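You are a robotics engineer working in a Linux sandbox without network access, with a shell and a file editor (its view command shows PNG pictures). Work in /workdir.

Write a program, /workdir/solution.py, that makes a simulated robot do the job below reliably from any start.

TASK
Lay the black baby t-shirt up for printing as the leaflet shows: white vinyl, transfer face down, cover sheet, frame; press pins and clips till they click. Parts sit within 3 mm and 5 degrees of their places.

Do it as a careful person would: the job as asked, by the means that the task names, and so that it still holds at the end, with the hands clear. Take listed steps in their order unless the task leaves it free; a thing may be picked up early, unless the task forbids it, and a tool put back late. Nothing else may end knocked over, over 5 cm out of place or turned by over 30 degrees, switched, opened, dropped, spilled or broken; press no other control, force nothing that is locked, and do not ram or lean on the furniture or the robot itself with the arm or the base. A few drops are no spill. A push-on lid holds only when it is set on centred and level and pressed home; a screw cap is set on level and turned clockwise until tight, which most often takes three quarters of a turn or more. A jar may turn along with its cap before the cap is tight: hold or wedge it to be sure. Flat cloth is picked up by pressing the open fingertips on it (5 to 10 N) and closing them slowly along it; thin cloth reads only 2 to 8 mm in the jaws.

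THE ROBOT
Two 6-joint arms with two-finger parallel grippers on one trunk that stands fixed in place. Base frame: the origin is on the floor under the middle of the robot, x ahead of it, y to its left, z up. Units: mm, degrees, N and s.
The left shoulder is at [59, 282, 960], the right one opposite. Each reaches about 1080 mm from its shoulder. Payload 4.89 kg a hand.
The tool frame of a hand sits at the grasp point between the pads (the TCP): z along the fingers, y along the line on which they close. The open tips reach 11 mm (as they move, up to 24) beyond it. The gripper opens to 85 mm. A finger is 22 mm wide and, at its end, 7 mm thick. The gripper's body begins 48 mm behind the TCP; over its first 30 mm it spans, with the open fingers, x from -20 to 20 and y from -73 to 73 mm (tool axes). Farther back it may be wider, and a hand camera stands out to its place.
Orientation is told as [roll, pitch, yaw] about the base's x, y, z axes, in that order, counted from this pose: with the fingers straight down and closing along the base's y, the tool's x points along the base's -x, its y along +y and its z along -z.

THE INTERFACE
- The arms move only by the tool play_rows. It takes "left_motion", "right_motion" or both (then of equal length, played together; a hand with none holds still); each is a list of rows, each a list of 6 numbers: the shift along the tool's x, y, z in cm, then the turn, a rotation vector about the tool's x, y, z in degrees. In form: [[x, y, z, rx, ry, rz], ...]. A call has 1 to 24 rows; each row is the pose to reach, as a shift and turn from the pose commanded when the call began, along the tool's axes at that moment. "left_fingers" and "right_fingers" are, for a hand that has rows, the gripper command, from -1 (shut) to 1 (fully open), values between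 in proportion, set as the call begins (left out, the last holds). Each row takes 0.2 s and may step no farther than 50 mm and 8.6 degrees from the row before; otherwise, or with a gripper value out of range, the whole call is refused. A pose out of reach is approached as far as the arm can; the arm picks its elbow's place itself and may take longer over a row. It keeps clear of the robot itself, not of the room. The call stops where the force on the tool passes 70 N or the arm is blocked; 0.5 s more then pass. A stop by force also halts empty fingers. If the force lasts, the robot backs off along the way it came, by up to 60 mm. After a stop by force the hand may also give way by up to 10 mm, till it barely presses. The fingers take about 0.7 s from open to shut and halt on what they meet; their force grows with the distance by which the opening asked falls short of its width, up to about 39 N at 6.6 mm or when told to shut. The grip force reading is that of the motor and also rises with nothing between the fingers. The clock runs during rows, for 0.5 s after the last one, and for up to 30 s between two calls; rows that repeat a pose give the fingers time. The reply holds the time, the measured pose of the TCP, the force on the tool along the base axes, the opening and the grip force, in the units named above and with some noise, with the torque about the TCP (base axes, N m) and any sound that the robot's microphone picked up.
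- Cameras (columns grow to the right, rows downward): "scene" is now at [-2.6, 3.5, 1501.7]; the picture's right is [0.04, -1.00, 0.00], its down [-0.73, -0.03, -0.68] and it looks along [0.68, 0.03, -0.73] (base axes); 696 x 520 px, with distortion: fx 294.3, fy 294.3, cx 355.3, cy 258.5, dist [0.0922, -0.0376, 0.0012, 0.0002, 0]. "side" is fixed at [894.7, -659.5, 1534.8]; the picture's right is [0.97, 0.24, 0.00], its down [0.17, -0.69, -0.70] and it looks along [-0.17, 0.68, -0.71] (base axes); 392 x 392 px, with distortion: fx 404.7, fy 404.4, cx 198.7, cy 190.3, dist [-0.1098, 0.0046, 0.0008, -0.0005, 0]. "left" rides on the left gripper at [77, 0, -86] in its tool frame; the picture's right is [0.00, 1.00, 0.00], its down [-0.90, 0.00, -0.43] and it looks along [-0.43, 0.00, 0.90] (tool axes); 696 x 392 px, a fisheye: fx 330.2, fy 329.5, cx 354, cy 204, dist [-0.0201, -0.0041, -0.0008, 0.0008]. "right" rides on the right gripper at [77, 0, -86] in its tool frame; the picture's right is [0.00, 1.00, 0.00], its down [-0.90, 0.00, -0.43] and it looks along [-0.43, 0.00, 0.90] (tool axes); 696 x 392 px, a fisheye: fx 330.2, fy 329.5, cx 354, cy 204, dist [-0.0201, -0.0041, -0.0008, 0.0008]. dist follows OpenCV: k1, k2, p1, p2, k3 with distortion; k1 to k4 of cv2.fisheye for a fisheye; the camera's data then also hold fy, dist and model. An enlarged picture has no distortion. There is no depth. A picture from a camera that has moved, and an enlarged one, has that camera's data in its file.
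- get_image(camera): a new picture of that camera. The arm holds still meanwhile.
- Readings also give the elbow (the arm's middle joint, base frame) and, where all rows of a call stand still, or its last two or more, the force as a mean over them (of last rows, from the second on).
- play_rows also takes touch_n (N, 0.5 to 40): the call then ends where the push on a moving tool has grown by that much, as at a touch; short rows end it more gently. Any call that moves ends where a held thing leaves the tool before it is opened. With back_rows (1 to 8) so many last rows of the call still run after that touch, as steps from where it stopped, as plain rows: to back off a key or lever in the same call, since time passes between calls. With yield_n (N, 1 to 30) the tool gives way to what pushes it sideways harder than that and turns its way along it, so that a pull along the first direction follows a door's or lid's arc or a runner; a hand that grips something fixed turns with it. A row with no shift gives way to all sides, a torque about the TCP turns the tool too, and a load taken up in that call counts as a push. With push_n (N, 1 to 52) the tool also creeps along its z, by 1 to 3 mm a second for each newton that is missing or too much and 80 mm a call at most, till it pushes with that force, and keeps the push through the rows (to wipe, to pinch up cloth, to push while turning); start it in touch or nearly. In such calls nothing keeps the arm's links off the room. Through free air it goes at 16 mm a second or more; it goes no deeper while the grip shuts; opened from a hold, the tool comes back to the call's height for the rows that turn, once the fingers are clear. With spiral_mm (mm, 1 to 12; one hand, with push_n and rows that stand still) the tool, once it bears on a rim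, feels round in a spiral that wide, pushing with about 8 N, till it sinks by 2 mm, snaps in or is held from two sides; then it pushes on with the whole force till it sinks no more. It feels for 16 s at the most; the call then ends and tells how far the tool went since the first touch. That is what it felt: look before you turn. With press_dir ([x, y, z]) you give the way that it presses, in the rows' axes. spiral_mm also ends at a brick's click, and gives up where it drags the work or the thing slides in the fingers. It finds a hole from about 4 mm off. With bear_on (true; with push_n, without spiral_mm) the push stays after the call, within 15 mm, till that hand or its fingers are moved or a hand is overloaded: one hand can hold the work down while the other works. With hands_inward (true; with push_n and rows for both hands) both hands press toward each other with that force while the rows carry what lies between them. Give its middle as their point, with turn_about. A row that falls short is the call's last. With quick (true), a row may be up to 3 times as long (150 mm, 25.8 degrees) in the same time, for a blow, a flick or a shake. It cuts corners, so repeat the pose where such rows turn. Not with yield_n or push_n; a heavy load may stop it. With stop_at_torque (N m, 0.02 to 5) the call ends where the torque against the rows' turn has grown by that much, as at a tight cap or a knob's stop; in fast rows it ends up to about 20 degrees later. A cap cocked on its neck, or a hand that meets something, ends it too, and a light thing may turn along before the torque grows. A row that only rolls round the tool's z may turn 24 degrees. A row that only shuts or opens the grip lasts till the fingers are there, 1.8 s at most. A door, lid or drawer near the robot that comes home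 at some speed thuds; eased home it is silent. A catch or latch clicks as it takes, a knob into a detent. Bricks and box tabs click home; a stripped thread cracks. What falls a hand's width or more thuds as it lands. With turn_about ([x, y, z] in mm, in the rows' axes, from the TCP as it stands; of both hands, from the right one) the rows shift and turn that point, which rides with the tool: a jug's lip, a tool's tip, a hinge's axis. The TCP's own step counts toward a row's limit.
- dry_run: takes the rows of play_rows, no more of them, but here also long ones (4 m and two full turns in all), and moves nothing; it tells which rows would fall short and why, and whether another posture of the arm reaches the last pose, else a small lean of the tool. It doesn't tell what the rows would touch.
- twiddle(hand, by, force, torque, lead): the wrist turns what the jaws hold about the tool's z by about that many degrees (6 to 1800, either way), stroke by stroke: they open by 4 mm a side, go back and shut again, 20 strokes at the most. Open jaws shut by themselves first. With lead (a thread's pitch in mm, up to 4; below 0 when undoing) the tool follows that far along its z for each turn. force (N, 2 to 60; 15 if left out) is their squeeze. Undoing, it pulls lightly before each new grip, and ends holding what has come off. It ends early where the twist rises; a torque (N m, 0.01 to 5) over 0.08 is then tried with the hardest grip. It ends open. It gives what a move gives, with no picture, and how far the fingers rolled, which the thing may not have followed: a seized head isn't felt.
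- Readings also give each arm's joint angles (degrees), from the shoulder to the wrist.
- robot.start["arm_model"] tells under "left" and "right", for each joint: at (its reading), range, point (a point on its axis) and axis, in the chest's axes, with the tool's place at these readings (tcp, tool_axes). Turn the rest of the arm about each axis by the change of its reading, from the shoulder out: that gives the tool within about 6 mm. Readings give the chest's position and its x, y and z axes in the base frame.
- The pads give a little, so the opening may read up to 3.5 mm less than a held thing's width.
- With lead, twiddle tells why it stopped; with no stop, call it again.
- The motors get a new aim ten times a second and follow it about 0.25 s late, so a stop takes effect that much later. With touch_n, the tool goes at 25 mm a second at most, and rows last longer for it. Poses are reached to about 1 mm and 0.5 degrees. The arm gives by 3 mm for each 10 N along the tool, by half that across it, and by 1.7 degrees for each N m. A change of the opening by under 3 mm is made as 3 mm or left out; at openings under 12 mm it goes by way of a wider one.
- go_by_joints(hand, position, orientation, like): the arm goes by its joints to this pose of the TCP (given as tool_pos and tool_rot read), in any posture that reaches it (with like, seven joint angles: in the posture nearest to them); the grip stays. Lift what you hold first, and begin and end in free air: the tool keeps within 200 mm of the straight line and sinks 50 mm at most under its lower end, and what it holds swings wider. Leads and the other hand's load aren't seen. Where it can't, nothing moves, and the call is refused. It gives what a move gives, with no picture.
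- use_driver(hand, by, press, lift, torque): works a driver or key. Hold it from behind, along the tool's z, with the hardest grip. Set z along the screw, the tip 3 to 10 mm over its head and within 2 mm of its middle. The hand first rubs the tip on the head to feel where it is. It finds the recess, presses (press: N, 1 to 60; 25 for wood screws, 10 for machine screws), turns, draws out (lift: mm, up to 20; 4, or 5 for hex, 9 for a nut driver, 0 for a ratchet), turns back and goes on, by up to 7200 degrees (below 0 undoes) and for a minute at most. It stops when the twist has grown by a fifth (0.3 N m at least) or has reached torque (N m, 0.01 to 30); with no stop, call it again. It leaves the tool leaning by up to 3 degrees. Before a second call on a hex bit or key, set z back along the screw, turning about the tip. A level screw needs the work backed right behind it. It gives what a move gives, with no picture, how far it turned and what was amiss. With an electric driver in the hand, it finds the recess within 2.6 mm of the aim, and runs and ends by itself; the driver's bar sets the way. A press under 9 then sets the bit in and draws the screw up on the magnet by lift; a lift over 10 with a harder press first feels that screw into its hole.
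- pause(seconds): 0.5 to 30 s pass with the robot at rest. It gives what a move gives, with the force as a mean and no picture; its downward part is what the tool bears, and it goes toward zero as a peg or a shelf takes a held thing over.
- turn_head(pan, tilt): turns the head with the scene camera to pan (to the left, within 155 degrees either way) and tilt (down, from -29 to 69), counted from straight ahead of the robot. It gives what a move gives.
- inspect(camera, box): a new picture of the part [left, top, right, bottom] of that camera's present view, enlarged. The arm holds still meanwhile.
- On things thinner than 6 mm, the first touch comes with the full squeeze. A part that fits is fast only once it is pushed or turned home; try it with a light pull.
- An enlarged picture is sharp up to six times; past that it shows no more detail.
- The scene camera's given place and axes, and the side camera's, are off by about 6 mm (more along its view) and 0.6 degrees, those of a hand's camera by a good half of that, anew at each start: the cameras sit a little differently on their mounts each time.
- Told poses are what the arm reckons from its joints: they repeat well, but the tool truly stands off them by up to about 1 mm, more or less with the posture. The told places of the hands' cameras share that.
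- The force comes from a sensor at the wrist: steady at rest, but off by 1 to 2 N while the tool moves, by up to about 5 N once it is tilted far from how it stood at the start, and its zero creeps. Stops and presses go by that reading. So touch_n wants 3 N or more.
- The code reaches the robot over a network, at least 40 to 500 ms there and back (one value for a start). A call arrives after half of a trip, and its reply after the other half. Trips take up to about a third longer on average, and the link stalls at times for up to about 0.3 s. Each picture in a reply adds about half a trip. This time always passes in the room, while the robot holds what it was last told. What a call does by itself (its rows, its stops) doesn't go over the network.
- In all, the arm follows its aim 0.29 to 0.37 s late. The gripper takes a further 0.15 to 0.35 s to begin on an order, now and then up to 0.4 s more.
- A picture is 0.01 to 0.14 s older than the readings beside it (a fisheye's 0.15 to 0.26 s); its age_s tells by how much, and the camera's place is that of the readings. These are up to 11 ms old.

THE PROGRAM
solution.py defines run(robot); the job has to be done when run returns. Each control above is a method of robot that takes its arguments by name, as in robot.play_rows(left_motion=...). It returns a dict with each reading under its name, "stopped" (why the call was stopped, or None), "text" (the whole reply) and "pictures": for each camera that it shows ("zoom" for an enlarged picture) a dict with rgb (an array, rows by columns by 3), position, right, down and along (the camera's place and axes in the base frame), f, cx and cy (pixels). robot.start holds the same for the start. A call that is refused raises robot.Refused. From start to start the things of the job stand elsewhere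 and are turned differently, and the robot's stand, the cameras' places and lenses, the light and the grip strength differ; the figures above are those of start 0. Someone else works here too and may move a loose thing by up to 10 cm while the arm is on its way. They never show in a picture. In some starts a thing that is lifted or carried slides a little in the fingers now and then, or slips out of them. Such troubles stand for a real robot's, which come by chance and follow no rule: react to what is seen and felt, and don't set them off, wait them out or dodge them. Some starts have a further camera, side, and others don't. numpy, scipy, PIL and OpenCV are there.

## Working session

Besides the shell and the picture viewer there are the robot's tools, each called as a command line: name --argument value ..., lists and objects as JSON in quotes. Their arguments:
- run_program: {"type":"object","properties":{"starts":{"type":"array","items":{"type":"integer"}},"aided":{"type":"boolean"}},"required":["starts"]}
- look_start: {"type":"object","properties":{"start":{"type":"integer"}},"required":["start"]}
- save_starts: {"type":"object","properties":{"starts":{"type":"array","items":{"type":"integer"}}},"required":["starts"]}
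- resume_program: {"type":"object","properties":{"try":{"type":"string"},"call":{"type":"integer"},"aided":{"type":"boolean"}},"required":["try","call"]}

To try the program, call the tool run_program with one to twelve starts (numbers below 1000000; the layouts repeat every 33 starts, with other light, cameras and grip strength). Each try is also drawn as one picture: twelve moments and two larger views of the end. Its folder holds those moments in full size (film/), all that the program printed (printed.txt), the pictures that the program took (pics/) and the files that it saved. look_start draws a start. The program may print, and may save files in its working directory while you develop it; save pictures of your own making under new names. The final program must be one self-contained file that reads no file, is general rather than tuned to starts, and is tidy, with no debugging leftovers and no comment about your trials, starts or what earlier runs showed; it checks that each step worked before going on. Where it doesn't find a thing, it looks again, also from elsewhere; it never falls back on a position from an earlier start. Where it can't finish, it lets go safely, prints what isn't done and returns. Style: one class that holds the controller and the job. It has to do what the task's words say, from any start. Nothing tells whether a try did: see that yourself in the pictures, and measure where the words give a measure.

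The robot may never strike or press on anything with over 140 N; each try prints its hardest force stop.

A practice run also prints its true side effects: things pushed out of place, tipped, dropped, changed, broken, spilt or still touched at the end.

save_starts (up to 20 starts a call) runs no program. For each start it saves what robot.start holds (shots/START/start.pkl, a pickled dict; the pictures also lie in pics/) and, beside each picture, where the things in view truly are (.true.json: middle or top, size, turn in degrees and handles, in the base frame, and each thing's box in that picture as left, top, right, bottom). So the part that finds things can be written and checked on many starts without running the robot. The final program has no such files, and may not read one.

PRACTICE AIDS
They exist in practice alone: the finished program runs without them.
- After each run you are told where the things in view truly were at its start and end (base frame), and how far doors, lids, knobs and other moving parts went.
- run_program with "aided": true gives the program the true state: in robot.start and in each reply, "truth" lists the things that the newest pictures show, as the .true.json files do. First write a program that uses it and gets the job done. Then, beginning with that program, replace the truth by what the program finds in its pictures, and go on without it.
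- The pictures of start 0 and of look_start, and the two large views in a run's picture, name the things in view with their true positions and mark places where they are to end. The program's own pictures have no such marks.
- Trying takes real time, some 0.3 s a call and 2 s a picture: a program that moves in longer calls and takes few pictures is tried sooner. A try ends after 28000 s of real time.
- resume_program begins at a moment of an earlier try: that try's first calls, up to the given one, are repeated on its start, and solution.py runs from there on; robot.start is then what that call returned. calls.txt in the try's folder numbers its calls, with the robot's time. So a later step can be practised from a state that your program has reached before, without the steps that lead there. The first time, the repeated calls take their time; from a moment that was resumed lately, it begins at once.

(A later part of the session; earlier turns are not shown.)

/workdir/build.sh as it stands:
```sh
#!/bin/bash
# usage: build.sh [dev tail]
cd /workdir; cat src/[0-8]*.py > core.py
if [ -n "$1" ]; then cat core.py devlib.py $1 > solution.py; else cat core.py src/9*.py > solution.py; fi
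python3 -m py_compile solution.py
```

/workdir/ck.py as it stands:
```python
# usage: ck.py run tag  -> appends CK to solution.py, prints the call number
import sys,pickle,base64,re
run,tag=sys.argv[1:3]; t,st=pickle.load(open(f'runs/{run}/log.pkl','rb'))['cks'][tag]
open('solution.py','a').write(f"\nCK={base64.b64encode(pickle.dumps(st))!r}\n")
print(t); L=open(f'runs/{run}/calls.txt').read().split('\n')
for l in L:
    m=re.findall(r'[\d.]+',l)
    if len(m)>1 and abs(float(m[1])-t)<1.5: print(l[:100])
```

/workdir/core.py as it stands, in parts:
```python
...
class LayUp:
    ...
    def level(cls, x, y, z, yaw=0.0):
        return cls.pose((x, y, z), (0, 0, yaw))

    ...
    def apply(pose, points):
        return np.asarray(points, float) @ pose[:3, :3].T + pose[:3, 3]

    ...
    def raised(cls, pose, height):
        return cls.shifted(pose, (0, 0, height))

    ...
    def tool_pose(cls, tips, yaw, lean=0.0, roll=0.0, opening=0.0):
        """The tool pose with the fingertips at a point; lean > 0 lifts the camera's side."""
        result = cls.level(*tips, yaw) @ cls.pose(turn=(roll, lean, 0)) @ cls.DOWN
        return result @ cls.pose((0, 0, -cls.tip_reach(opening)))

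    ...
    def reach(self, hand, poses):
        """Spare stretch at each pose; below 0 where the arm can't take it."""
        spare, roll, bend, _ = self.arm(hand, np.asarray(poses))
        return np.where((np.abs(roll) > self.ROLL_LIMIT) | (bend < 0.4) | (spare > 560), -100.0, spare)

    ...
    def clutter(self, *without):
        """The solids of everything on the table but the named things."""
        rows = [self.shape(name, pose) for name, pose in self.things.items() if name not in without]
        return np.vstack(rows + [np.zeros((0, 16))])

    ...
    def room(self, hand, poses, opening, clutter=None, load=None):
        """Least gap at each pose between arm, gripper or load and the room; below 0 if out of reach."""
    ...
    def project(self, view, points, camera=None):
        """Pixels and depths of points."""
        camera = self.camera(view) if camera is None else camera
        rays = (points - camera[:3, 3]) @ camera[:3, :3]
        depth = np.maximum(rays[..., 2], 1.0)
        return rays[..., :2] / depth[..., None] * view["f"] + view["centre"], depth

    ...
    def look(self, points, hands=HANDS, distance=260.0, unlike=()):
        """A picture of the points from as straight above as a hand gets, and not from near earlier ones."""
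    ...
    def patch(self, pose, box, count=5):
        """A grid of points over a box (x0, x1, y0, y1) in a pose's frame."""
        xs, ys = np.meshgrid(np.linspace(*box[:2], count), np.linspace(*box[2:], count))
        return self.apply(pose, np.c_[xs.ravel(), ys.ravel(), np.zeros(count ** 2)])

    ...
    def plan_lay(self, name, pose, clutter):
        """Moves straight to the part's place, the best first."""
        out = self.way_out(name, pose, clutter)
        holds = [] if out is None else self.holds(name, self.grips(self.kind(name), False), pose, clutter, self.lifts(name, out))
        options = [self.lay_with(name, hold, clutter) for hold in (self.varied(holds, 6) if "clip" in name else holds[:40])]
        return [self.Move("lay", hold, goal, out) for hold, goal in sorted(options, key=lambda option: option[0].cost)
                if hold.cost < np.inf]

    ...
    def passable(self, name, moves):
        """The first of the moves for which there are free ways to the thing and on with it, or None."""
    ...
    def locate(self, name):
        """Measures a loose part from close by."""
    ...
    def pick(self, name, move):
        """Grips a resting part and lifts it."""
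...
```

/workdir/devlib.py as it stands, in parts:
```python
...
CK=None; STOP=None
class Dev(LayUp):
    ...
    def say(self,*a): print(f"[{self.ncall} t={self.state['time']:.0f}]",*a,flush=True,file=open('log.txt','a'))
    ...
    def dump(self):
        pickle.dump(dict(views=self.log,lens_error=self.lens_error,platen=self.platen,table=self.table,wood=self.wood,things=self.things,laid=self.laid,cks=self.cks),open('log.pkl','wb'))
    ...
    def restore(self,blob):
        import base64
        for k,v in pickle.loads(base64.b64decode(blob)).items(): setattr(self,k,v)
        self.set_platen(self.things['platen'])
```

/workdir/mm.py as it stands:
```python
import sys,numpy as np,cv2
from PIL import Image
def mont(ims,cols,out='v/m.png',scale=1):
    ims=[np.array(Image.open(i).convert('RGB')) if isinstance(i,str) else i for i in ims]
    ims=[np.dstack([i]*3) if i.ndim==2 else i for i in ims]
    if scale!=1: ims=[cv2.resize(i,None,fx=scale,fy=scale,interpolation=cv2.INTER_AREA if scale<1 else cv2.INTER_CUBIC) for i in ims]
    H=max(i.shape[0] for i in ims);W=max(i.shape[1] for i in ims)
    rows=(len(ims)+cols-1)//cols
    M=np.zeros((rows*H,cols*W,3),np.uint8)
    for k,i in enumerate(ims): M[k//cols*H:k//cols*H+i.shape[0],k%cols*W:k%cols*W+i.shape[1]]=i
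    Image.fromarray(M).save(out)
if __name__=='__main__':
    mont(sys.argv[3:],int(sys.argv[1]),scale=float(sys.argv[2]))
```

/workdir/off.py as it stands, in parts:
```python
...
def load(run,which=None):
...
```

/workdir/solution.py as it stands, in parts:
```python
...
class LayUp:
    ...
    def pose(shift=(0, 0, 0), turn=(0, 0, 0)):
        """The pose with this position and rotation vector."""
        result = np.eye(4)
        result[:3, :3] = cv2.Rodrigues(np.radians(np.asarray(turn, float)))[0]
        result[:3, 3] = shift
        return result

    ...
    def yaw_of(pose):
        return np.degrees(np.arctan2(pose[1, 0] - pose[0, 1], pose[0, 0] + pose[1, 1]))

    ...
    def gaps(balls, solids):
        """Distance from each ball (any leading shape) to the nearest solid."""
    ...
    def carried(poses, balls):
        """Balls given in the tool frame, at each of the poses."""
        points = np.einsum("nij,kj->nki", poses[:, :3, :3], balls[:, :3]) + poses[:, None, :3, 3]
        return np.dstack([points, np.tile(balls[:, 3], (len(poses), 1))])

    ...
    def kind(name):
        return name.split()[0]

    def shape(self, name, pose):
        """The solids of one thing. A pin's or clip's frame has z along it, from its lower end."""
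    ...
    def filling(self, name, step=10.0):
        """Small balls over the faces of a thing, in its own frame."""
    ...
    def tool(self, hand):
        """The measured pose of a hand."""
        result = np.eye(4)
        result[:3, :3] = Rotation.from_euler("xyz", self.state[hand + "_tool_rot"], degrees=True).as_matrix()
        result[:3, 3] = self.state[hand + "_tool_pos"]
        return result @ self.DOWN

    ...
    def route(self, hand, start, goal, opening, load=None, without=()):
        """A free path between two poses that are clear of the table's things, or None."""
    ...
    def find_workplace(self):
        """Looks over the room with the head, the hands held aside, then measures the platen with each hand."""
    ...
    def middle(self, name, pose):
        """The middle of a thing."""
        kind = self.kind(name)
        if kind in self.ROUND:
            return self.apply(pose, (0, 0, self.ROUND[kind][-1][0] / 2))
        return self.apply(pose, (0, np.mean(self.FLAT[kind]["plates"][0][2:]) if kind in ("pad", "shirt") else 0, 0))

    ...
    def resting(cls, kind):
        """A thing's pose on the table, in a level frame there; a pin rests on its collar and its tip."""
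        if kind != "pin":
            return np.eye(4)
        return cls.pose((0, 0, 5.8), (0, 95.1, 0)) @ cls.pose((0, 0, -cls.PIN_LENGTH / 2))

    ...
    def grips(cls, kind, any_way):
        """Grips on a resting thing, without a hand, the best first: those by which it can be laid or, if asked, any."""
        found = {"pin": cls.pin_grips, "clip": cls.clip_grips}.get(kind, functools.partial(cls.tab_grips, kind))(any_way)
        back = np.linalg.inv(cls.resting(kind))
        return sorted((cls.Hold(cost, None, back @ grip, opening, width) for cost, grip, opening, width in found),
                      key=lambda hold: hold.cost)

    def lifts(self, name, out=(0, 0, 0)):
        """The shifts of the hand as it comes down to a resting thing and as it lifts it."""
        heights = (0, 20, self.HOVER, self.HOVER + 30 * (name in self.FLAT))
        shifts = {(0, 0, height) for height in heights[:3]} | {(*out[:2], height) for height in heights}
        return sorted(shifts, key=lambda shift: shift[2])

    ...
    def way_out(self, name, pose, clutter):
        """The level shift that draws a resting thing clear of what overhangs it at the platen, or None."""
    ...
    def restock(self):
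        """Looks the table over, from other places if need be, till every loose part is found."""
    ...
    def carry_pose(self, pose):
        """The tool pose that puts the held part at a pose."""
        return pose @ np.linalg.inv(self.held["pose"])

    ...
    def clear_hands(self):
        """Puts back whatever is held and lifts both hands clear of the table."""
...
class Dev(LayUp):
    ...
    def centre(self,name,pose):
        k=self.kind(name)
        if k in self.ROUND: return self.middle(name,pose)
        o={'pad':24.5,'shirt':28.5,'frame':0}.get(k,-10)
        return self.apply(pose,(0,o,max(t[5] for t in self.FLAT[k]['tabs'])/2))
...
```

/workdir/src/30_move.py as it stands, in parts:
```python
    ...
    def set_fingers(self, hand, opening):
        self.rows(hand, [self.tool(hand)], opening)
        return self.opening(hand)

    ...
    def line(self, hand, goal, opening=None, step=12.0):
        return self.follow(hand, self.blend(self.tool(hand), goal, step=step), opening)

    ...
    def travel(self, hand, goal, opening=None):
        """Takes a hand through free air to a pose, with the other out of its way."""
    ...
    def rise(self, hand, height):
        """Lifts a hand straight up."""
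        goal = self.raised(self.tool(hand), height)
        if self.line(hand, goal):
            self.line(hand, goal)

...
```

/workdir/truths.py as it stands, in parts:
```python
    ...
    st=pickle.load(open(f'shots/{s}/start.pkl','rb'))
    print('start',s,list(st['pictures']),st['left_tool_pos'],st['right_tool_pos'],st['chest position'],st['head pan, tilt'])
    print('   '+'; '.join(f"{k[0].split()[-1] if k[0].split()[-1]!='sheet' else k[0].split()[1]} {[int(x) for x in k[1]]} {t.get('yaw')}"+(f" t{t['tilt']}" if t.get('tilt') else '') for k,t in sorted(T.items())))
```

View /workdir/v/m.png

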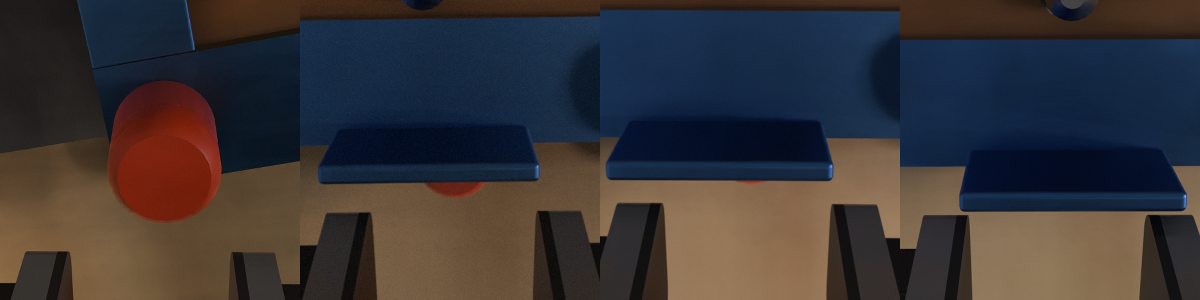

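```bash
cd /workdir && grep "== c" runs/026_start41/log.txt | tail -7; cat > d5.py <<'E'
def run(robot):
    J=Dev(robot)
    try:
        J.restore(CK)
        for name,lean,spot,h in (('clip 1',55,(-200,-150),6),('clip 2',55,(60,-200),50),('clip 3',0,None,25),('clip 4',55,None,25)):
            J.locate(name); m=J.passable(name,J.plan_lay(name,J.things[name],J.clutter(name))); J.pick(name,m); hand=m.hold.hand
            at=J.apply(J.table,(*spot,0)) if spot else J.apply(J.things['platen'],(-40 if lean else 30,10,25))
            T=J.tool_pose(at+(0,0,8+h+50),20*J.SIDE[hand]*-1,lean)
            J.travel(hand,T); J.line(hand,J.raised(T,-50)); J.held=None; J.set_fingers(hand,40); J.rise(hand,70)
            views=[]
            for k in range(4):
                views.append(J.look(J.patch(J.level(*at),(-50,50,-50,50)),distance=220.,unlike=views))
                J.say(name,[(t['centre'],t['tilt'],t['yaw']) for t in J.truth if 'clip' in t['name']])
    except Exception as e:
        J.say(traceback.format_exc()); print('ERR',repr(e))
    finally:
        J.dump()
E
./build.sh d5.py; python3 ck.py 026_start41 c9
```

```text
[268 t=606] == c9 6
[294 t=663] == c10 7
[318 t=709] == c11 8
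[346 t=764] == c12 9
[379 t=826] == c13 10
[411 t=884] == c14 11
[416 t=896] == c15 11
605.9
267 605.9 s play_rows
268 606.1 s inspect
```

```bash
cd /workdir && ./build.sh d5.py; python3 ck.py 026_start41 c11
```

```text
708.8
317 708.8 s play_rows
318 709.0 s inspect
```

resume_program --try "026_start41" --call 318 --aided true

```text
start 41: the program ran to its end; ended at 730 s after 10 calls; force stops 0; side effects: lay clip0 is still touched; picture: runs/027_start41/film.png
truly, at the start (base frame, mm): silicone pad middle [791.0, 262.0, 732.0], turned -95.0 degrees; black baby t-shirt middle [1044.0, 269.0, 735.0], turned 101.0 degrees; white vinyl sheet middle [832.0, -189.0, 729.0], turned -89.0 degrees; sunrise transfer card middle [980.0, -172.0, 729.0], turned -91.0 degrees; brown cover sheet middle [675.0, -145.0, 729.0], turned -84.0 degrees; hold-down frame middle [963.0, 43.0, 732.0], turned -98.0 degrees; register pin middle [640.0, 20.0, 726.0], turned -96.0 degrees; register pin middle [693.0, 60.0, 726.0], turned -99.0 degrees; push clip middle [618.0, 75.0, 729.0], turned 31.0 degrees; push clip middle [917.0, 176.0, 729.0], turned -105.0 degrees; push clip middle [626.0, 141.0, 729.0], turned -108.0 degrees; push clip middle [831.0, 163.0, 729.0], turned -173.0 degrees; pin block middle [650.0, 265.0, 727.0], turned -90.0 degrees; microfibre cloth middle [782.0, 602.0, 903.0], its own corners [[658.0, 472.0, 903.0], [902.0, 476.0, 904.0], [900.0, 723.0, 903.0], [657.0, 719.0, 904.0]], 100% lying open
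truly, at the end (base frame, mm): silicone pad middle [806.0, 50.0, 755.0], turned -90.0 degrees; black baby t-shirt middle [810.0, 50.0, 764.0], turned -90.0 degrees; white vinyl sheet middle [773.0, 50.0, 771.0], turned -90.0 degrees; sunrise transfer card middle [773.0, 50.0, 772.0], turned -90.0 degrees; brown cover sheet middle [772.0, 51.0, 773.0], turned -90.0 degrees; hold-down frame middle [782.0, 51.0, 777.0], turned -90.0 degrees; register pin middle [782.0, -23.0, 756.0], turned -89.0 degrees; register pin middle [782.0, 123.0, 756.0], turned 177.0 degrees; push clip middle [618.0, 74.0, 779.0], turned 30.0 degrees; push clip middle [917.0, 176.0, 729.0], turned -105.0 degrees; push clip middle [626.0, 141.0, 729.0], turned -108.0 degrees; push clip middle [831.0, 163.0, 729.0], turned -173.0 degrees; pin block middle [650.0, 265.0, 727.0], turned -90.0 degrees
ERR Setback('there is no free way for the left hand')
```

```bash
cd /workdir && python3 - <<'E'
s=open('d5.py').read()
s=s.replace("            T=J.tool_pose(at+(0,0,8+h+50),20*J.SIDE[hand]*-1,lean)\n","""            Ts=np.array([J.tool_pose(at+(0,0,8+h),y,lean) for y in range(0,360,15)])
            T=J.raised(Ts[np.argmax(np.minimum(np.minimum(J.room(hand,Ts,26.,J.clutter()),20),J.reach(hand,Ts)/3))],50)
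""").replace("(-200,-150),6),('clip 2',55,(60,-200)","(-100,200),6),('clip 2',55,(20,-150)")
open('d5.py','w').write(s)
E
./build.sh d5.py; python3 ck.py 026_start41 c11
```

```text
708.8
317 708.8 s play_rows
318 709.0 s inspect
```

resume_program --try "026_start41" --call 318 --aided true

```text
start 41: the program ran to its end; ended at 965 s after 103 calls; force stops 0; side effects: none; picture: runs/028_start41/film.png
truly, at the start (base frame, mm): silicone pad middle [791.0, 262.0, 732.0], turned -95.0 degrees; black baby t-shirt middle [1044.0, 269.0, 735.0], turned 101.0 degrees; white vinyl sheet middle [832.0, -189.0, 729.0], turned -89.0 degrees; sunrise transfer card middle [980.0, -172.0, 729.0], turned -91.0 degrees; brown cover sheet middle [675.0, -145.0, 729.0], turned -84.0 degrees; hold-down frame middle [963.0, 43.0, 732.0], turned -98.0 degrees; register pin middle [640.0, 20.0, 726.0], turned -96.0 degrees; register pin middle [693.0, 60.0, 726.0], turned -99.0 degrees; push clip middle [618.0, 75.0, 729.0], turned 31.0 degrees; push clip middle [917.0, 176.0, 729.0], turned -105.0 degrees; push clip middle [626.0, 141.0, 729.0], turned -108.0 degrees; push clip middle [831.0, 163.0, 729.0], turned -173.0 degrees; pin block middle [650.0, 265.0, 727.0], turned -90.0 degrees; microfibre cloth middle [782.0, 602.0, 903.0], its own corners [[658.0, 472.0, 903.0], [902.0, 476.0, 904.0], [900.0, 723.0, 903.0], [657.0, 719.0, 904.0]], 100% lying open
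truly, at the end (base frame, mm): silicone pad middle [806.0, 50.0, 755.0], turned -90.0 degrees; black baby t-shirt middle [810.0, 50.0, 764.0], turned -90.0 degrees; white vinyl sheet middle [773.0, 50.0, 771.0], turned -90.0 degrees; sunrise transfer card middle [773.0, 50.0, 772.0], turned -90.0 degrees; brown cover sheet middle [772.0, 51.0, 773.0], turned -90.0 degrees; hold-down frame middle [782.0, 51.0, 777.0], turned -90.0 degrees; register pin middle [782.0, -23.0, 756.0], turned -89.0 degrees; register pin middle [782.0, 123.0, 756.0], turned 177.0 degrees; push clip middle [787.0, 246.0, 728.0], turned -11.0 degrees; push clip middle [841.0, -61.0, 728.0], turned -99.0 degrees; push clip middle [787.0, 67.0, 773.0], turned -56.0 degrees; push clip middle [786.0, 20.0, 774.0], turned 97.0 degrees; pin block middle [650.0, 265.0, 727.0], turned -90.0 degrees; sponge middle [960.0, 490.0, 916.0]; leaflet middle [1126.0, -60.0, 865.0], turned -90.0 degrees
```

```bash
cd /workdir && grep -E "\] clip" runs/028_start41/log.txt | awk 'NR%4==0 || NR%4==1' | cut -c1-220; python3 - <<'E'
from off import *
J,V=load('028_start41',lambda v:False)
ims=[]
for v in V:
    if v['tag'][-2:]==['look','picture'] and 'locate' not in v['tag']:
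        best=None
        ts=[t for t in v['truth'] if 'clip' in t['name']]
        k=len(ims)//4; c=np.array([(787,246,728),(841,-61,728),(787,67,773),(786,20,774)][k],float)
        p,d=J.project(v,c); h=v['f']*22/d
        ims.append(cv2.warpAffine(v['rgb'],np.array([[110/h,0,-110/h*(p[0]-h)],[0,110/h,-110/h*(p[1]-h)]]),(220,220),flags=cv2.INTER_CUBIC))
mont(ims,8)
E
```

```text
[16 t=744] clip 1 [([787.0, 246.0, 728.0], 90, -11.0), ([917.0, 176.0, 729.0], 0, -105.0), ([626.0, 141.0, 729.0], 0, -108.0), ([831.0, 163.0, 729.0], 0, -173.0)]
[23 t=760] clip 1 [([787.0, 246.0, 728.0], 90, -11.0), ([917.0, 176.0, 729.0], 0, -105.0), ([626.0, 141.0, 729.0], 0, -108.0), ([831.0, 163.0, 729.0], 0, -173.0)]
[46 t=826] clip 2 [([787.0, 246.0, 728.0], 90, -11.0), ([841.0, -61.0, 728.0], 90, -99.0), ([626.0, 141.0, 729.0], 0, -108.0), ([831.0, 163.0, 729.0], 0, -173.0)]
[54 t=847] clip 2 [([787.0, 246.0, 728.0], 90, -11.0), ([841.0, -61.0, 728.0], 90, -99.0), ([626.0, 141.0, 729.0], 0, -108.0), ([831.0, 163.0, 729.0], 0, -173.0)]
[73 t=894] clip 3 [([787.0, 246.0, 728.0], 90, -11.0), ([841.0, -61.0, 728.0], 90, -99.0), ([626.0, 141.0, 729.0], 0, -108.0), ([786.0, 20.0, 774.0], 0, 97.0)]
[79 t=909] clip 3 [([787.0, 246.0, 728.0], 90, -11.0), ([841.0, -61.0, 728.0], 90, -99.0), ([626.0, 141.0, 729.0], 0, -108.0), ([786.0, 20.0, 774.0], 0, 97.0)]
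[96 t=949] clip 4 [([787.0, 246.0, 728.0], 90, -11.0), ([841.0, -61.0, 728.0], 90, -99.0), ([787.0, 67.0, 773.0], 90, -56.0), ([786.0, 20.0, 774.0], 0, 97.0)]
[103 t=965] clip 4 [([787.0, 246.0, 728.0], 90, -11.0), ([841.0, -61.0, 728.0], 90, -99.0), ([787.0, 67.0, 773.0], 90, -56.0), ([786.0, 20.0, 774.0], 0, 97.0)]
```

View /workdir/v/m.png

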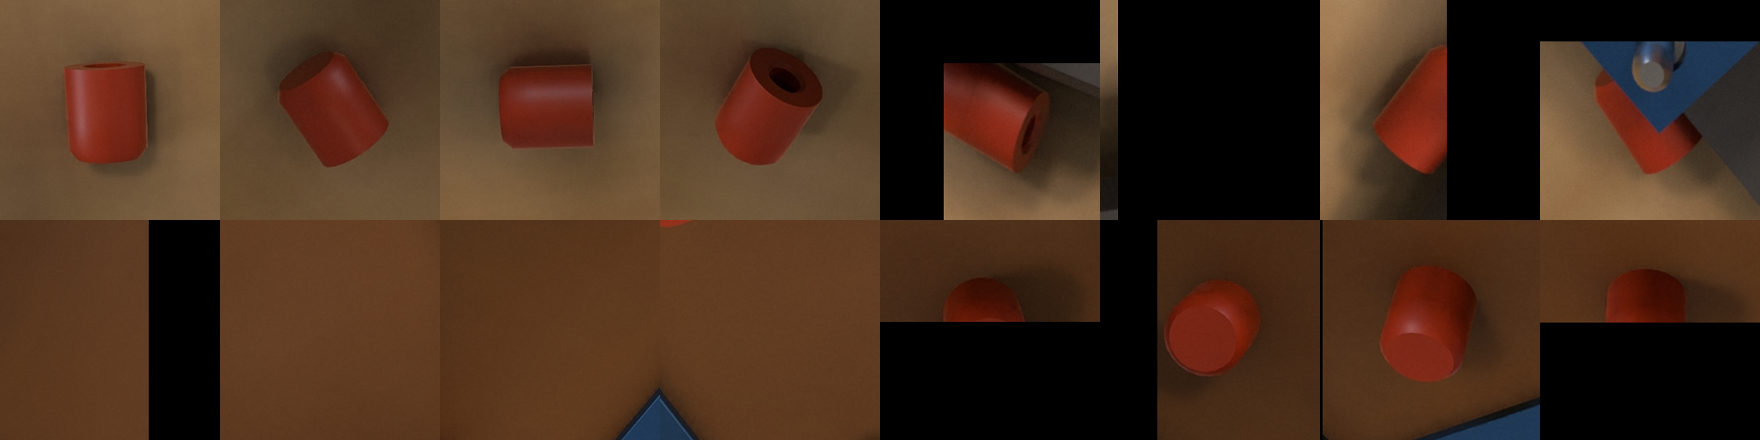

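```bash
cd /workdir && cat > d6.py <<'E'
def run(robot):
    J=Dev(robot); seed=int(abs(robot.start['left_tool_pos'][0]*10+robot.start['right_tool_pos'][1]*10)); rng=np.random.default_rng(seed)
    try:
        J.find_workplace(); J.restock()
        names=list(NAMES); rng.shuffle(names); spoilt=set()
        for name in names:
            if name not in J.things or name in spoilt: continue
            try:
                J.locate(name); pose=J.things[name]; cl=J.clutter(name); flat=name in J.FLAT
                out=J.way_out(name,pose,cl)
                if out is None: continue
                holds=J.holds(name,J.grips(J.kind(name),False if flat else True),pose,cl,J.lifts(name,out))
                m=J.passable(name,[J.Move('shift',h,pose,out) for h in holds[:12]])
                if not m: continue
                J.pick(name,m); hand=m.hold.hand; load=J.load(name,J.held['pose'])
                for k in range(200):
                    if flat:
                        to=J.things['platen'][:2,3]-pose[:2,3]
                        xy=pose[:2,3]+(to*rng.uniform(.2,1.) if rng.random()<.6 else 0)+rng.normal(size=2)*35
                        P=J.level(*xy,J.table[2,3]+80,J.yaw_of(pose)+rng.normal()*25)
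                    else:
                        on=rng.choice(['platen','platen','platen','pad','shirt','vinyl','transfer','cover','frame'] if 'pin' in name else ['platen','shirt','vinyl','transfer','cover','frame'])
                        if on not in J.things: continue
                        at=J.apply(J.things[on],(rng.uniform(-70,70),rng.uniform(-45,70),rng.uniform(30,50)))
                        P=J.level(*at,rng.uniform(0,360))@J.pose(turn=(0,rng.uniform(-50,50),0))@J.level(0,0,0,rng.choice([0,90]))@J.resting(J.kind(name))
                    T=J.carry_pose(P); rel=J.apply(np.linalg.inv(J.table),J.middle(name,P))
                    if abs(rel[0])<230 and abs(rel[1])<280 and T[2,2]<-0.6 and J.room(hand,[T],m.hold.opening,cl,load)[0]>4 and J.reach(hand,[T])[0]>15 and J.route(hand,J.tool(hand),T,m.hold.width,load) is not None: break
                else: J.clear_hands(); continue
                J.travel(hand,T); J.held=None; J.set_fingers(hand,m.hold.opening); J.rise(hand,45)
                near=J.middle(name,P); near[2]=J.table[2,3]+10; views=[]; span=140 if flat else 80
                for k in range(3):
                    views.append(J.look(J.patch(J.level(*near),(-span,span,-span,span)),distance=280. if flat else 230.,unlike=views))
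                    J.log[-1]['drop']=(name,P)
                ts=[t for t in J.truth if J.NM.get(t['name'])==J.kind(name)]
                if ts:
                    t=min(ts,key=lambda t:np.linalg.norm(t['centre']-near)); J.say('DROP',name,near.round(),t['centre'],t['yaw'],t['tilt'])
                    c=np.array(t['centre'])
                    J.things[name]=J.level(*c,t['yaw'])@J.level(*-J.centre(name,np.eye(4))) if flat else J.level(*c,t['yaw'])@J.level(0,0,-7)@J.resting(J.kind(name))
                    balls=J.carried(J.things[name][None],J.filling(name))[0]; balls[:,2]=J.table[2,3]+1
                    if flat: spoilt|={n for n in J.FLAT if n in J.things and J.gaps(balls,J.shape(n,J.things[n])).min()<0}
            except J.Setback as e:
                J.say('SETBACK',e); J.clear_hands()
    except Exception as e:
        J.say(traceback.format_exc()); print('ERR',repr(e))
    finally:
        J.dump()
E
./build.sh d6.py; echo 'NAMES=["pin 1","pin 2","clip 1","clip 2","clip 3"]' >> solution.py
```

```text
(no output)
```

run_program --starts '[66,68,71,74]' --aided true

```text
start 66: the program ran to its end; ended at 454 s after 173 calls; force stops 0; side effects: none; picture: runs/029_start66/film.png
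truly, at the start (base frame, mm): silicone pad middle [731.0, 258.0, 732.0], turned -9.0 degrees; black baby t-shirt middle [980.0, 287.0, 735.0], turned -165.0 degrees; white vinyl sheet middle [789.0, -183.0, 729.0], turned -85.0 degrees; sunrise transfer card middle [930.0, -172.0, 729.0], turned -91.0 degrees; brown cover sheet middle [636.0, -187.0, 729.0], turned 79.0 degrees; hold-down frame middle [925.0, 63.0, 732.0], turned -90.0 degrees; register pin middle [636.0, 46.0, 726.0], turned 170.0 degrees; register pin middle [624.0, 153.0, 726.0], turned 83.0 degrees; push clip middle [774.0, -61.0, 729.0], turned 2.0 degrees; push clip middle [609.0, -1.0, 729.0], turned 150.0 degrees; push clip middle [594.0, 103.0, 729.0], turned -92.0 degrees; push clip middle [846.0, 104.0, 729.0], turned 1.0 degrees; pin block middle [600.0, 265.0, 727.0], turned -90.0 degrees; microfibre cloth middle [732.0, 602.0, 903.0], its own corners [[608.0, 472.0, 903.0], [852.0, 476.0, 904.0], [850.0, 723.0, 903.0], [607.0, 719.0, 904.0]], 100% lying open; sponge middle [910.0, 490.0, 916.0]; grooved post middle [850.0, -382.0, 802.0], turned -90.0 degrees
truly, at the end (base frame, mm): silicone pad middle [731.0, 258.0, 732.0], turned -9.0 degrees; black baby t-shirt middle [980.0, 287.0, 735.0], turned -165.0 degrees; white vinyl sheet middle [789.0, -183.0, 729.0], turned -85.0 degrees; sunrise transfer card middle [930.0, -172.0, 729.0], turned -91.0 degrees; brown cover sheet middle [636.0, -187.0, 729.0], turned 79.0 degrees; hold-down frame middle [925.0, 63.0, 732.0], turned -90.0 degrees; register pin middle [882.0, 206.0, 726.0], turned -85.0 degrees; register pin middle [743.0, 37.0, 749.0], turned 175.0 degrees; push clip middle [774.0, -61.0, 729.0], turned 2.0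 degrees; push clip middle [658.0, -174.0, 730.0], turned 131.0 degrees; push clip middle [877.0, 118.0, 732.0], turned 13.0 degrees; push clip middle [793.0, -118.0, 730.0], turned 67.0 degrees; grooved post middle [850.0, -382.0, 802.0], turned -90.0 degrees; grooved post middle [912.0, -382.0, 802.0], turned -90.0 degrees; mountain panel middle [849.0, -485.0, 795.0], turned -90.0 degrees; peg board middle [943.0, -382.0, 757.0], turned -90.0 degrees

start 68: the program ran to its end; ended at 348 s after 155 calls; force stops 0; side effects: none; picture: runs/029_start68/film.png
truly, at the start (base frame, mm): silicone pad middle [774.0, 252.0, 732.0], turned -92.0 degrees; black baby t-shirt middle [1009.0, 302.0, 735.0], turned 140.0 degrees; white vinyl sheet middle [835.0, -186.0, 729.0], turned -95.0 degrees; sunrise transfer card middle [980.0, -172.0, 729.0], turned -91.0 degrees; brown cover sheet middle [680.0, -165.0, 729.0], turned -100.0 degrees; hold-down frame middle [936.0, 41.0, 732.0], turned -86.0 degrees; register pin middle [670.0, -50.0, 726.0], turned 179.0 degrees; register pin middle [657.0, 382.0, 726.0], turned 75.0 degrees; push clip middle [647.0, 196.0, 729.0], turned 131.0 degrees; push clip middle [630.0, 120.0, 729.0], turned -2.0 degrees; push clip middle [699.0, 75.0, 729.0], turned -39.0 degrees; push clip middle [643.0, -8.0, 729.0], turned 114.0 degrees; grooved post middle [900.0, -382.0, 802.0], turned -90.0 degrees; pin block middle [650.0, 265.0, 727.0], turned -90.0 degrees; grooved post middle [962.0, -382.0, 802.0], turned -90.0 degrees; microfibre cloth middle [782.0, 602.0, 903.0], its own corners [[658.0, 472.0, 903.0], [902.0, 476.0, 904.0], [900.0, 723.0, 903.0], [657.0, 719.0, 904.0]], 100% lying open
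truly, at the end (base frame, mm): silicone pad middle [774.0, 252.0, 732.0], turned -92.0 degrees; black baby t-shirt middle [1009.0, 302.0, 735.0], turned 140.0 degrees; white vinyl sheet middle [835.0, -186.0, 729.0], turned -95.0 degrees; sunrise transfer card middle [980.0, -172.0, 729.0], turned -91.0 degrees; brown cover sheet middle [680.0, -166.0, 729.0], turned -101.0 degrees; hold-down frame middle [936.0, 41.0, 732.0], turned -86.0 degrees; register pin middle [707.0, -153.0, 727.0], turned -155.0 degrees; register pin middle [810.0, 6.0, 749.0], turned 42.0 degrees; push clip middle [664.0, 113.0, 729.0], turned 132.0 degrees; push clip middle [749.0, 90.0, 751.0], turned 62.0 degrees; push clip middle [699.0, 75.0, 729.0], turned -39.0 degrees; push clip middle [643.0, -8.0, 729.0], turned 114.0 degrees; pin block middle [650.0, 265.0, 727.0], turned -90.0 degrees; microfibre cloth middle [782.0, 602.0, 903.0], its own corners [[658.0, 472.0, 903.0], [902.0, 476.0, 904.0], [900.0, 723.0, 903.0], [657.0, 719.0, 904.0]], 100% lying open; sponge middle [960.0, 490.0, 916.0]
truly, parts that move: right double base unit door turns from 0 (shut) to 108 (open) degrees: 0 at the start, 0 to 0 on the way, 0 at the end

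start 71: the program ran to its end; ended at 388 s after 154 calls; force stops 0; side effects: lay pin1 on the floor; picture: runs/029_start71/film.png
truly, at the start (base frame, mm): silicone pad middle [732.0, 145.0, 732.0], turned -88.0 degrees; black baby t-shirt middle [990.0, 186.0, 735.0], turned 126.0 degrees; white vinyl sheet middle [778.0, -281.0, 729.0], turned -91.0 degrees; sunrise transfer card middle [930.0, -272.0, 729.0], turned -91.0 degrees; brown cover sheet middle [635.0, -223.0, 729.0], turned -94.0 degrees; hold-down frame middle [918.0, -60.0, 732.0], turned -96.0 degrees; register pin middle [848.0, 191.0, 726.0], turned -90.0 degrees; register pin middle [748.0, 262.0, 726.0], turned 103.0 degrees; push clip middle [617.0, 244.0, 729.0], turned 98.0 degrees; push clip middle [597.0, 79.0, 729.0], turned -105.0 degrees; push clip middle [694.0, 237.0, 729.0], turned -29.0 degrees; push clip middle [613.0, 12.0, 729.0], turned -140.0 degrees; microfibre cloth middle [732.0, 502.0, 903.0], its own corners [[608.0, 372.0, 903.0], [852.0, 376.0, 904.0], [850.0, 623.0, 903.0], [607.0, 619.0, 904.0]], 100% lying open; pin block middle [600.0, 165.0, 727.0], turned -90.0 degrees; sponge middle [910.0, 390.0, 916.0]
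truly, at the end (base frame, mm): silicone pad middle [732.0, 145.0, 732.0], turned -88.0 degrees; black baby t-shirt middle [990.0, 186.0, 735.0], turned 126.0 degrees; white vinyl sheet middle [778.0, -281.0, 729.0], turned -91.0 degrees; sunrise transfer card middle [930.0, -272.0, 729.0], turned -91.0 degrees; brown cover sheet middle [635.0, -223.0, 729.0], turned -94.0 degrees; hold-down frame middle [918.0, -60.0, 732.0], turned -96.0 degrees; register pin middle [775.0, -17.0, 749.0], turned -45.0 degrees; register pin middle [1088.0, 153.0, 6.0], turned -145.0 degrees; push clip middle [617.0, 244.0, 729.0], turned 98.0 degrees; push clip middle [789.0, -274.0, 729.0], turned -23.0 degrees; push clip middle [775.0, -85.0, 751.0], turned -110.0 degrees; push clip middle [737.0, -88.0, 751.0], turned -68.0 degrees; pin block middle [600.0, 165.0, 727.0], turned -90.0 degrees; sponge middle [910.0, 390.0, 916.0]; microfibre cloth middle [732.0, 502.0, 903.0], its own corners [[608.0, 372.0, 903.0], [852.0, 376.0, 904.0], [850.0, 623.0, 903.0], [607.0, 619.0, 904.0]], 100% lying open; small spray bottle middle [1050.0, 420.0, 1012.0], turned -90.0 degrees
truly, parts that move: small spray bottle trigger turns from 0 (shut) to 20 (open) degrees: -0 at the start, -0 to -0 on the way, -0 at the end; right double base unit door turns from 0 (shut) to 108 (open) degrees: 0 at the start, 0 to 0 on the way, 0 at the end

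start 74: the program ran to its end; ended at 462 s after 174 calls; force stops 0; side effects: none; picture: runs/029_start74/film.png
truly, at the start (base frame, mm): silicone pad middle [791.0, 262.0, 732.0], turned -95.0 degrees; black baby t-shirt middle [1044.0, 269.0, 735.0], turned 101.0 degrees; white vinyl sheet middle [832.0, -189.0, 729.0], turned -89.0 degrees; sunrise transfer card middle [980.0, -172.0, 729.0], turned -91.0 degrees; brown cover sheet middle [675.0, -145.0, 729.0], turned -84.0 degrees; hold-down frame middle [963.0, 43.0, 732.0], turned -98.0 degrees; register pin middle [640.0, 20.0, 726.0], turned -96.0 degrees; register pin middle [693.0, 60.0, 726.0], turned -99.0 degrees; push clip middle [618.0, 75.0, 729.0], turned 31.0 degrees; push clip middle [917.0, 176.0, 729.0], turned -105.0 degrees; push clip middle [626.0, 141.0, 729.0], turned -108.0 degrees; push clip middle [831.0, 163.0, 729.0], turned -173.0 degrees; pin block middle [650.0, 265.0, 727.0], turned -90.0 degrees; grooved post middle [900.0, -382.0, 802.0], turned -90.0 degrees; microfibre cloth middle [782.0, 602.0, 903.0], its own corners [[658.0, 472.0, 903.0], [902.0, 476.0, 904.0], [900.0, 723.0, 903.0], [657.0, 719.0, 904.0]], 100% lying open; grooved post middle [962.0, -382.0, 802.0], turned -90.0 degrees
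truly, at the end (base frame, mm): silicone pad middle [791.0, 262.0, 732.0], turned -95.0 degrees; black baby t-shirt middle [1044.0, 269.0, 735.0], turned 101.0 degrees; white vinyl sheet middle [832.0, -189.0, 729.0], turned -89.0 degrees; sunrise transfer card middle [980.0, -172.0, 729.0], turned -92.0 degrees; brown cover sheet middle [675.0, -145.0, 729.0], turned -84.0 degrees; hold-down frame middle [963.0, 43.0, 732.0], turned -98.0 degrees; register pin middle [806.0, 57.0, 749.0], turned 84.0 degrees; register pin middle [747.0, 266.0, 732.0], turned 132.0 degrees; push clip middle [868.0, -148.0, 730.0], turned 35.0 degrees; push clip middle [973.0, -114.0, 729.0], turned -134.0 degrees; push clip middle [626.0, 141.0, 729.0], turned -108.0 degrees; push clip middle [909.0, 65.0, 730.0], turned -88.0 degrees; leaflet middle [1126.0, -60.0, 865.0], turned -90.0 degrees; grooved post middle [962.0, -382.0, 802.0], turned -90.0 degrees; grooved post middle [900.0, -382.0, 802.0], turned -90.0 degrees; grooved post middle [1024.0, -382.0, 802.0], turned -90.0 degrees
```

```bash
cd /workdir && ./build.sh d6.py; echo 'NAMES=["pad","shirt","vinyl","transfer","cover","frame"]' >> solution.py
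```

```text
(no output)
```

run_program --starts '[69,72,75,77]' --aided true

```text
start 69: the program ran to its end; ended at 345 s after 139 calls; force stops 0; side effects: none; picture: runs/030_start69/film.png
truly, at the start (base frame, mm): silicone pad middle [781.0, 348.0, 732.0], turned -94.0 degrees; black baby t-shirt middle [1004.0, 346.0, 735.0], turned -118.0 degrees; white vinyl sheet middle [835.0, -98.0, 729.0], turned -93.0 degrees; sunrise transfer card middle [980.0, -122.0, 729.0], turned -91.0 degrees; brown cover sheet middle [686.0, -118.0, 729.0], turned -94.0 degrees; hold-down frame middle [976.0, 108.0, 732.0], turned -84.0 degrees; register pin middle [798.0, 226.0, 726.0], turned 61.0 degrees; register pin middle [642.0, 249.0, 726.0], turned 171.0 degrees; push clip middle [688.0, 137.0, 729.0], turned 63.0 degrees; push clip middle [737.0, 212.0, 729.0], turned -144.0 degrees; push clip middle [692.0, 76.0, 729.0], turned 35.0 degrees; push clip middle [694.0, 216.0, 729.0], turned 13.0 degrees; microfibre cloth middle [782.0, 652.0, 903.0], its own corners [[658.0, 522.0, 903.0], [902.0, 526.0, 904.0], [900.0, 773.0, 903.0], [657.0, 769.0, 904.0]], 100% lying open; sponge middle [960.0, 540.0, 916.0]; pin block middle [650.0, 315.0, 727.0], turned -90.0 degrees
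truly, at the end (base frame, mm): silicone pad middle [830.0, 374.0, 739.0], turned -95.0 degrees; black baby t-shirt middle [1004.0, 346.0, 735.0], turned -118.0 degrees; white vinyl sheet middle [835.0, -98.0, 729.0], turned -93.0 degrees; sunrise transfer card middle [839.0, 101.0, 770.0], turned -54.0 degrees; brown cover sheet middle [747.0, -65.0, 760.0], turned -90.0 degrees; hold-down frame middle [945.0, 143.0, 744.0], turned -96.0 degrees; register pin middle [798.0, 226.0, 726.0], turned 61.0 degrees; register pin middle [642.0, 249.0, 726.0], turned 171.0 degrees; push clip middle [688.0, 137.0, 729.0], turned 63.0 degrees; push clip middle [737.0, 212.0, 729.0], turned -144.0 degrees; push clip middle [692.0, 76.0, 729.0], turned 35.0 degrees; push clip middle [694.0, 216.0, 729.0], turned 13.0 degrees; leaflet middle [1126.0, -10.0, 865.0], turned -90.0 degrees; pin block middle [650.0, 315.0, 727.0], turned -90.0 degrees
truly, parts that move: small spray bottle trigger turns from 0 (shut) to 20 (open) degrees: -0 at the start, -0 to -0 on the way, -0 at the end

start 72: the program ran to its end; ended at 351 s after 160 calls; force stops 0; side effects: lay clip2 on the floor; picture: runs/030_start72/film.png
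truly, at the start (base frame, mm): silicone pad middle [757.0, 123.0, 732.0], turned -86.0 degrees; black baby t-shirt middle [965.0, 117.0, 735.0], turned -94.0 degrees; white vinyl sheet middle [781.0, -314.0, 729.0], turned -90.0 degrees; sunrise transfer card middle [924.0, -308.0, 729.0], turned -98.0 degrees; brown cover sheet middle [642.0, -326.0, 729.0], turned -94.0 degrees; hold-down frame middle [901.0, -96.0, 732.0], turned -92.0 degrees; register pin middle [653.0, -61.0, 726.0], turned 98.0 degrees; register pin middle [738.0, 16.0, 726.0], turned -21.0 degrees; push clip middle [647.0, -178.0, 729.0], turned 70.0 degrees; push clip middle [632.0, 193.0, 729.0], turned -51.0 degrees; push clip middle [610.0, -92.0, 729.0], turned -34.0 degrees; push clip middle [613.0, -28.0, 729.0], turned 29.0 degrees; microfibre cloth middle [732.0, 452.0, 903.0], its own corners [[608.0, 322.0, 903.0], [852.0, 326.0, 904.0], [850.0, 573.0, 903.0], [607.0, 569.0, 904.0]], 100% lying open; sponge middle [910.0, 340.0, 916.0]; pin block middle [600.0, 115.0, 727.0], turned -90.0 degrees; small spray bottle middle [1050.0, 370.0, 1012.0], turned -90.0 degrees
truly, at the end (base frame, mm): silicone pad middle [755.0, 122.0, 732.0], turned -85.0 degrees; black baby t-shirt middle [965.0, 117.0, 735.0], turned -94.0 degrees; white vinyl sheet middle [849.0, -252.0, 745.0], turned -112.0 degrees; sunrise transfer card middle [880.0, -258.0, 729.0], turned -88.0 degrees; brown cover sheet middle [592.0, -166.0, 738.0], turned -95.0 degrees; hold-down frame middle [764.0, -117.0, 757.0], turned -136.0 degrees; register pin middle [653.0, -61.0, 726.0], turned 98.0 degrees; register pin middle [738.0, 16.0, 726.0], turned -21.0 degrees; push clip middle [647.0, -178.0, 729.0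], turned 70.0 degrees; push clip middle [632.0, 193.0, 729.0], turned -51.0 degrees; push clip middle [575.0, 524.0, 8.0], turned 83.0 degrees; push clip middle [613.0, -28.0, 729.0], turned 29.0 degrees; sponge middle [910.0, 340.0, 916.0]; small spray bottle middle [1050.0, 370.0, 1012.0], turned -90.0 degrees; small spray bottle trigger middle [1050.0, 401.0, 1080.0], turned to -0.0 degrees (shut 0.0, open 20.0); leaflet middle [1076.0, -210.0, 865.0], turned -90.0 degrees
truly, parts that move: small spray bottle trigger turns from 0 (shut) to 20 (open) degrees: -0 at the start, -0 to -0 on the way, -0 at the end

start 75: the program ran to its end; ended at 310 s after 150 calls; force stops 0; side effects: none; picture: runs/030_start75/film.png
truly, at the start (base frame, mm): silicone pad middle [777.0, 102.0, 732.0], turned 102.0 degrees; black baby t-shirt middle [1006.0, 163.0, 735.0], turned -88.0 degrees; white vinyl sheet middle [836.0, -272.0, 729.0], turned -88.0 degrees; sunrise transfer card middle [974.0, -276.0, 729.0], turned -92.0 degrees; brown cover sheet middle [690.0, -293.0, 729.0], turned -85.0 degrees; hold-down frame middle [956.0, -52.0, 732.0], turned -82.0 degrees; register pin middle [621.0, -117.0, 726.0], turned -12.0 degrees; register pin middle [667.0, -64.0, 726.0], turned -31.0 degrees; push clip middle [851.0, 215.0, 729.0], turned -130.0 degrees; push clip middle [731.0, 222.0, 729.0], turned 106.0 degrees; push clip middle [628.0, -173.0, 729.0], turned 40.0 degrees; push clip middle [634.0, 68.0, 729.0], turned -79.0 degrees; pin block middle [650.0, 165.0, 727.0], turned -90.0 degrees; microfibre cloth middle [782.0, 502.0, 903.0], its own corners [[658.0, 372.0, 903.0], [902.0, 376.0, 904.0], [900.0, 623.0, 903.0],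 [657.0, 619.0, 904.0]], 100% lying open; grooved post middle [900.0, -482.0, 802.0], turned -90.0 degrees
truly, at the end (base frame, mm): silicone pad middle [777.0, 102.0, 732.0], turned 102.0 degrees; black baby t-shirt middle [1006.0, 163.0, 735.0], turned -88.0 degrees; white vinyl sheet middle [722.0, -117.0, 781.0], turned -39.0 degrees; sunrise transfer card middle [842.0, -82.0, 768.0], turned -63.0 degrees; brown cover sheet middle [689.0, -55.0, 754.0], turned -77.0 degrees; hold-down frame middle [793.0, -51.0, 774.0], turned -121.0 degrees; register pin middle [621.0, -117.0, 726.0], turned -12.0 degrees; register pin middle [659.0, -85.0, 726.0], turned 84.0 degrees; push clip middle [851.0, 215.0, 729.0], turned -130.0 degrees; push clip middle [731.0, 222.0, 729.0], turned 106.0 degrees; push clip middle [628.0, -173.0, 729.0], turned 40.0 degrees; push clip middle [634.0, 68.0, 729.0], turned -79.0 degrees; grooved post middle [900.0, -482.0, 802.0], turned -90.0 degrees; leaflet middle [1126.0, -160.0, 865.0], turned -90.0 degrees; grooved post middle [962.0, -482.0, 802.0], turned -90.0 degrees; peg board middle [993.0, -482.0, 757.0], turned -90.0 degrees

start 77: the program ran to its end; ended at 310 s after 151 calls; force stops 0; side effects: none; picture: runs/030_start77/film.png
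truly, at the start (base frame, mm): silicone pad middle [734.0, 165.0, 732.0], turned -88.0 degrees; black baby t-shirt middle [980.0, 184.0, 735.0], turned -93.0 degrees; white vinyl sheet middle [765.0, -253.0, 729.0], turned -83.0 degrees; sunrise transfer card middle [926.0, -289.0, 729.0], turned -89.0 degrees; brown cover sheet middle [622.0, -266.0, 729.0], turned -88.0 degrees; hold-down frame middle [921.0, -52.0, 732.0], turned -88.0 degrees; register pin middle [596.0, 256.0, 726.0], turned 128.0 degrees; register pin middle [790.0, 285.0, 726.0], turned 81.0 degrees; push clip middle [575.0, 24.0, 729.0], turned -52.0 degrees; push clip middle [645.0, -103.0, 729.0], turned -139.0 degrees; push clip middle [729.0, 64.0, 729.0], turned 117.0 degrees; push clip middle [684.0, 61.0, 729.0], turned -151.0 degrees; microfibre cloth middle [732.0, 502.0, 903.0], its own corners [[608.0, 372.0, 903.0], [852.0, 376.0, 904.0], [850.0, 623.0, 903.0], [607.0, 619.0, 904.0]], 100% lying open; pin block middle [600.0, 165.0, 727.0], turned -90.0 degrees; sponge middle [910.0, 390.0, 916.0]
truly, at the end (base frame, mm): silicone pad middle [698.0, 216.0, 732.0], turned -78.0 degrees; black baby t-shirt middle [980.0, 184.0, 735.0], turned -93.0 degrees; white vinyl sheet middle [799.0, -287.0, 743.0], turned -91.0 degrees; sunrise transfer card middle [881.0, -279.0, 729.0], turned -80.0 degrees; brown cover sheet middle [608.0, -293.0, 729.0], turned -89.0 degrees; hold-down frame middle [825.0, -89.0, 753.0], turned -79.0 degrees; register pin middle [594.0, 254.0, 726.0], turned -154.0 degrees; register pin middle [790.0, 285.0, 726.0], turned 81.0 degrees; push clip middle [575.0, 24.0, 729.0], turned -52.0 degrees; push clip middle [645.0, -103.0, 729.0], turned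 -139.0 degrees; push clip middle [729.0, 64.0, 729.0], turned 117.0 degrees; push clip middle [684.0, 61.0, 729.0], turned -151.0 degrees; leaflet middle [1076.0, -160.0, 865.0], turned -90.0 degrees; microfibre cloth middle [732.0, 502.0, 903.0], its own corners [[608.0, 372.0, 903.0], [852.0, 376.0, 904.0], [850.0, 623.0, 903.0], [607.0, 619.0, 904.0]], 100% lying open; grooved post middle [850.0, -482.0, 802.0], turned -90.0 degrees; grooved post middle [912.0, -482.0, 802.0], turned -90.0 degrees
truly, parts that move: small spray bottle trigger turns from 0 (shut) to 20 (open) degrees: -0 at the start, -0 to -0 on the way, -0 at the end
```

```bash
cd /workdir; grep -hE "DROP|SETBACK" runs/029_*/log.txt runs/030_*/log.txt | sed 's/^\[[^]]*\] //' | cut -c1-100
```

```text
DROP pin 2 [775. 243. 730.] [882.0, 206.0, 726.0] -85.0 95
DROP pin 1 [739.  46. 730.] [743.0, 37.0, 749.0] 175.0 95
DROP clip 3 [ 780. -112.  730.] [793.0, -118.0, 730.0] 67.0 0
DROP clip 1 [775.  16. 730.] [774.0, -61.0, 729.0] 2.0 0
DROP clip 2 [ 650. -171.  730.] [658.0, -174.0, 730.0] 131.0 0
DROP clip 3 [757.  84. 731.] [699.0, 75.0, 729.0] -39.0 0
DROP clip 1 [772.  73. 731.] [749.0, 90.0, 751.0] 62.0 90
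DROP pin 2 [803.  -4. 731.] [810.0, 6.0, 749.0] 42.0 95
DROP pin 1 [ 693. -130.  731.] [707.0, -153.0, 727.0] -155.0 95
SETBACK the clip 2 is not where it was
SETBACK the clip 1 left the fingers
DROP pin 1 [769. -26. 731.] [775.0, -17.0, 749.0] -45.0 95
DROP clip 3 [788. -68. 731.] [737.0, -88.0, 751.0] -68.0 90
DROP clip 2 [699. -45. 731.] [737.0, -88.0, 751.0] -68.0 90
SETBACK the pin 2 left the fingers
DROP clip 2 [ 835. -126.  730.] [868.0, -148.0, 730.0] 35.0 180
DROP clip 1 [826.  51. 730.] [909.0, 65.0, 730.0] -88.0 106
DROP pin 1 [746. 266. 730.] [747.0, 266.0, 732.0] 132.0 95
DROP pin 2 [769.  46. 730.] [806.0, 57.0, 749.0] 84.0 95
DROP clip 3 [ 960. -106.  730.] [973.0, -114.0, 729.0] -134.0 90
DROP frame [941. 140. 730.] [945.0, 143.0, 744.0] -96.0 11
DROP cover [741.  -7. 730.] [747.0, -65.0, 760.0] -90.0 22
DROP pad [822. 375. 730.] [830.0, 374.0, 739.0] -95.0 5
DROP transfer [847. 110. 730.] [839.0, 101.0, 770.0] -54.0 11
DROP frame [ 777. -125.  730.] [769.0, -121.0, 773.0] -130.0 20
DROP transfer [ 889. -256.  730.] [879.0, -258.0, 730.0] -89.0 1
DROP vinyl [ 796. -241.  730.] [849.0, -252.0, 745.0] -112.0 15
SETBACK the pad left the fingers
DROP cover [ 685. -187.  730.] [592.0, -166.0, 738.0] -95.0 11
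DROP cover [710. -53. 730.] [694.0, -55.0, 748.0] -79.0 17
DROP frame [793. -48. 730.] [796.0, -53.0, 774.0] -123.0 11
DROP transfer [847. -72. 730.] [842.0, -81.0, 768.0] -63.0 12
DROP vinyl [ 756. -119.  730.] [722.0, -117.0, 781.0] -39.0 18
DROP transfer [ 842. -258.  731.] [833.0, -257.0, 730.0] -101.0 1
DROP pad [688. 211. 731.] [698.0, 216.0, 732.0] -78.0 0
SETBACK the cover is not where it was
DROP vinyl [ 821. -286.  731.] [799.0, -287.0, 743.0] -91.0 15
DROP frame [803. -87. 731.] [825.0, -89.0, 753.0] -79.0 14
```

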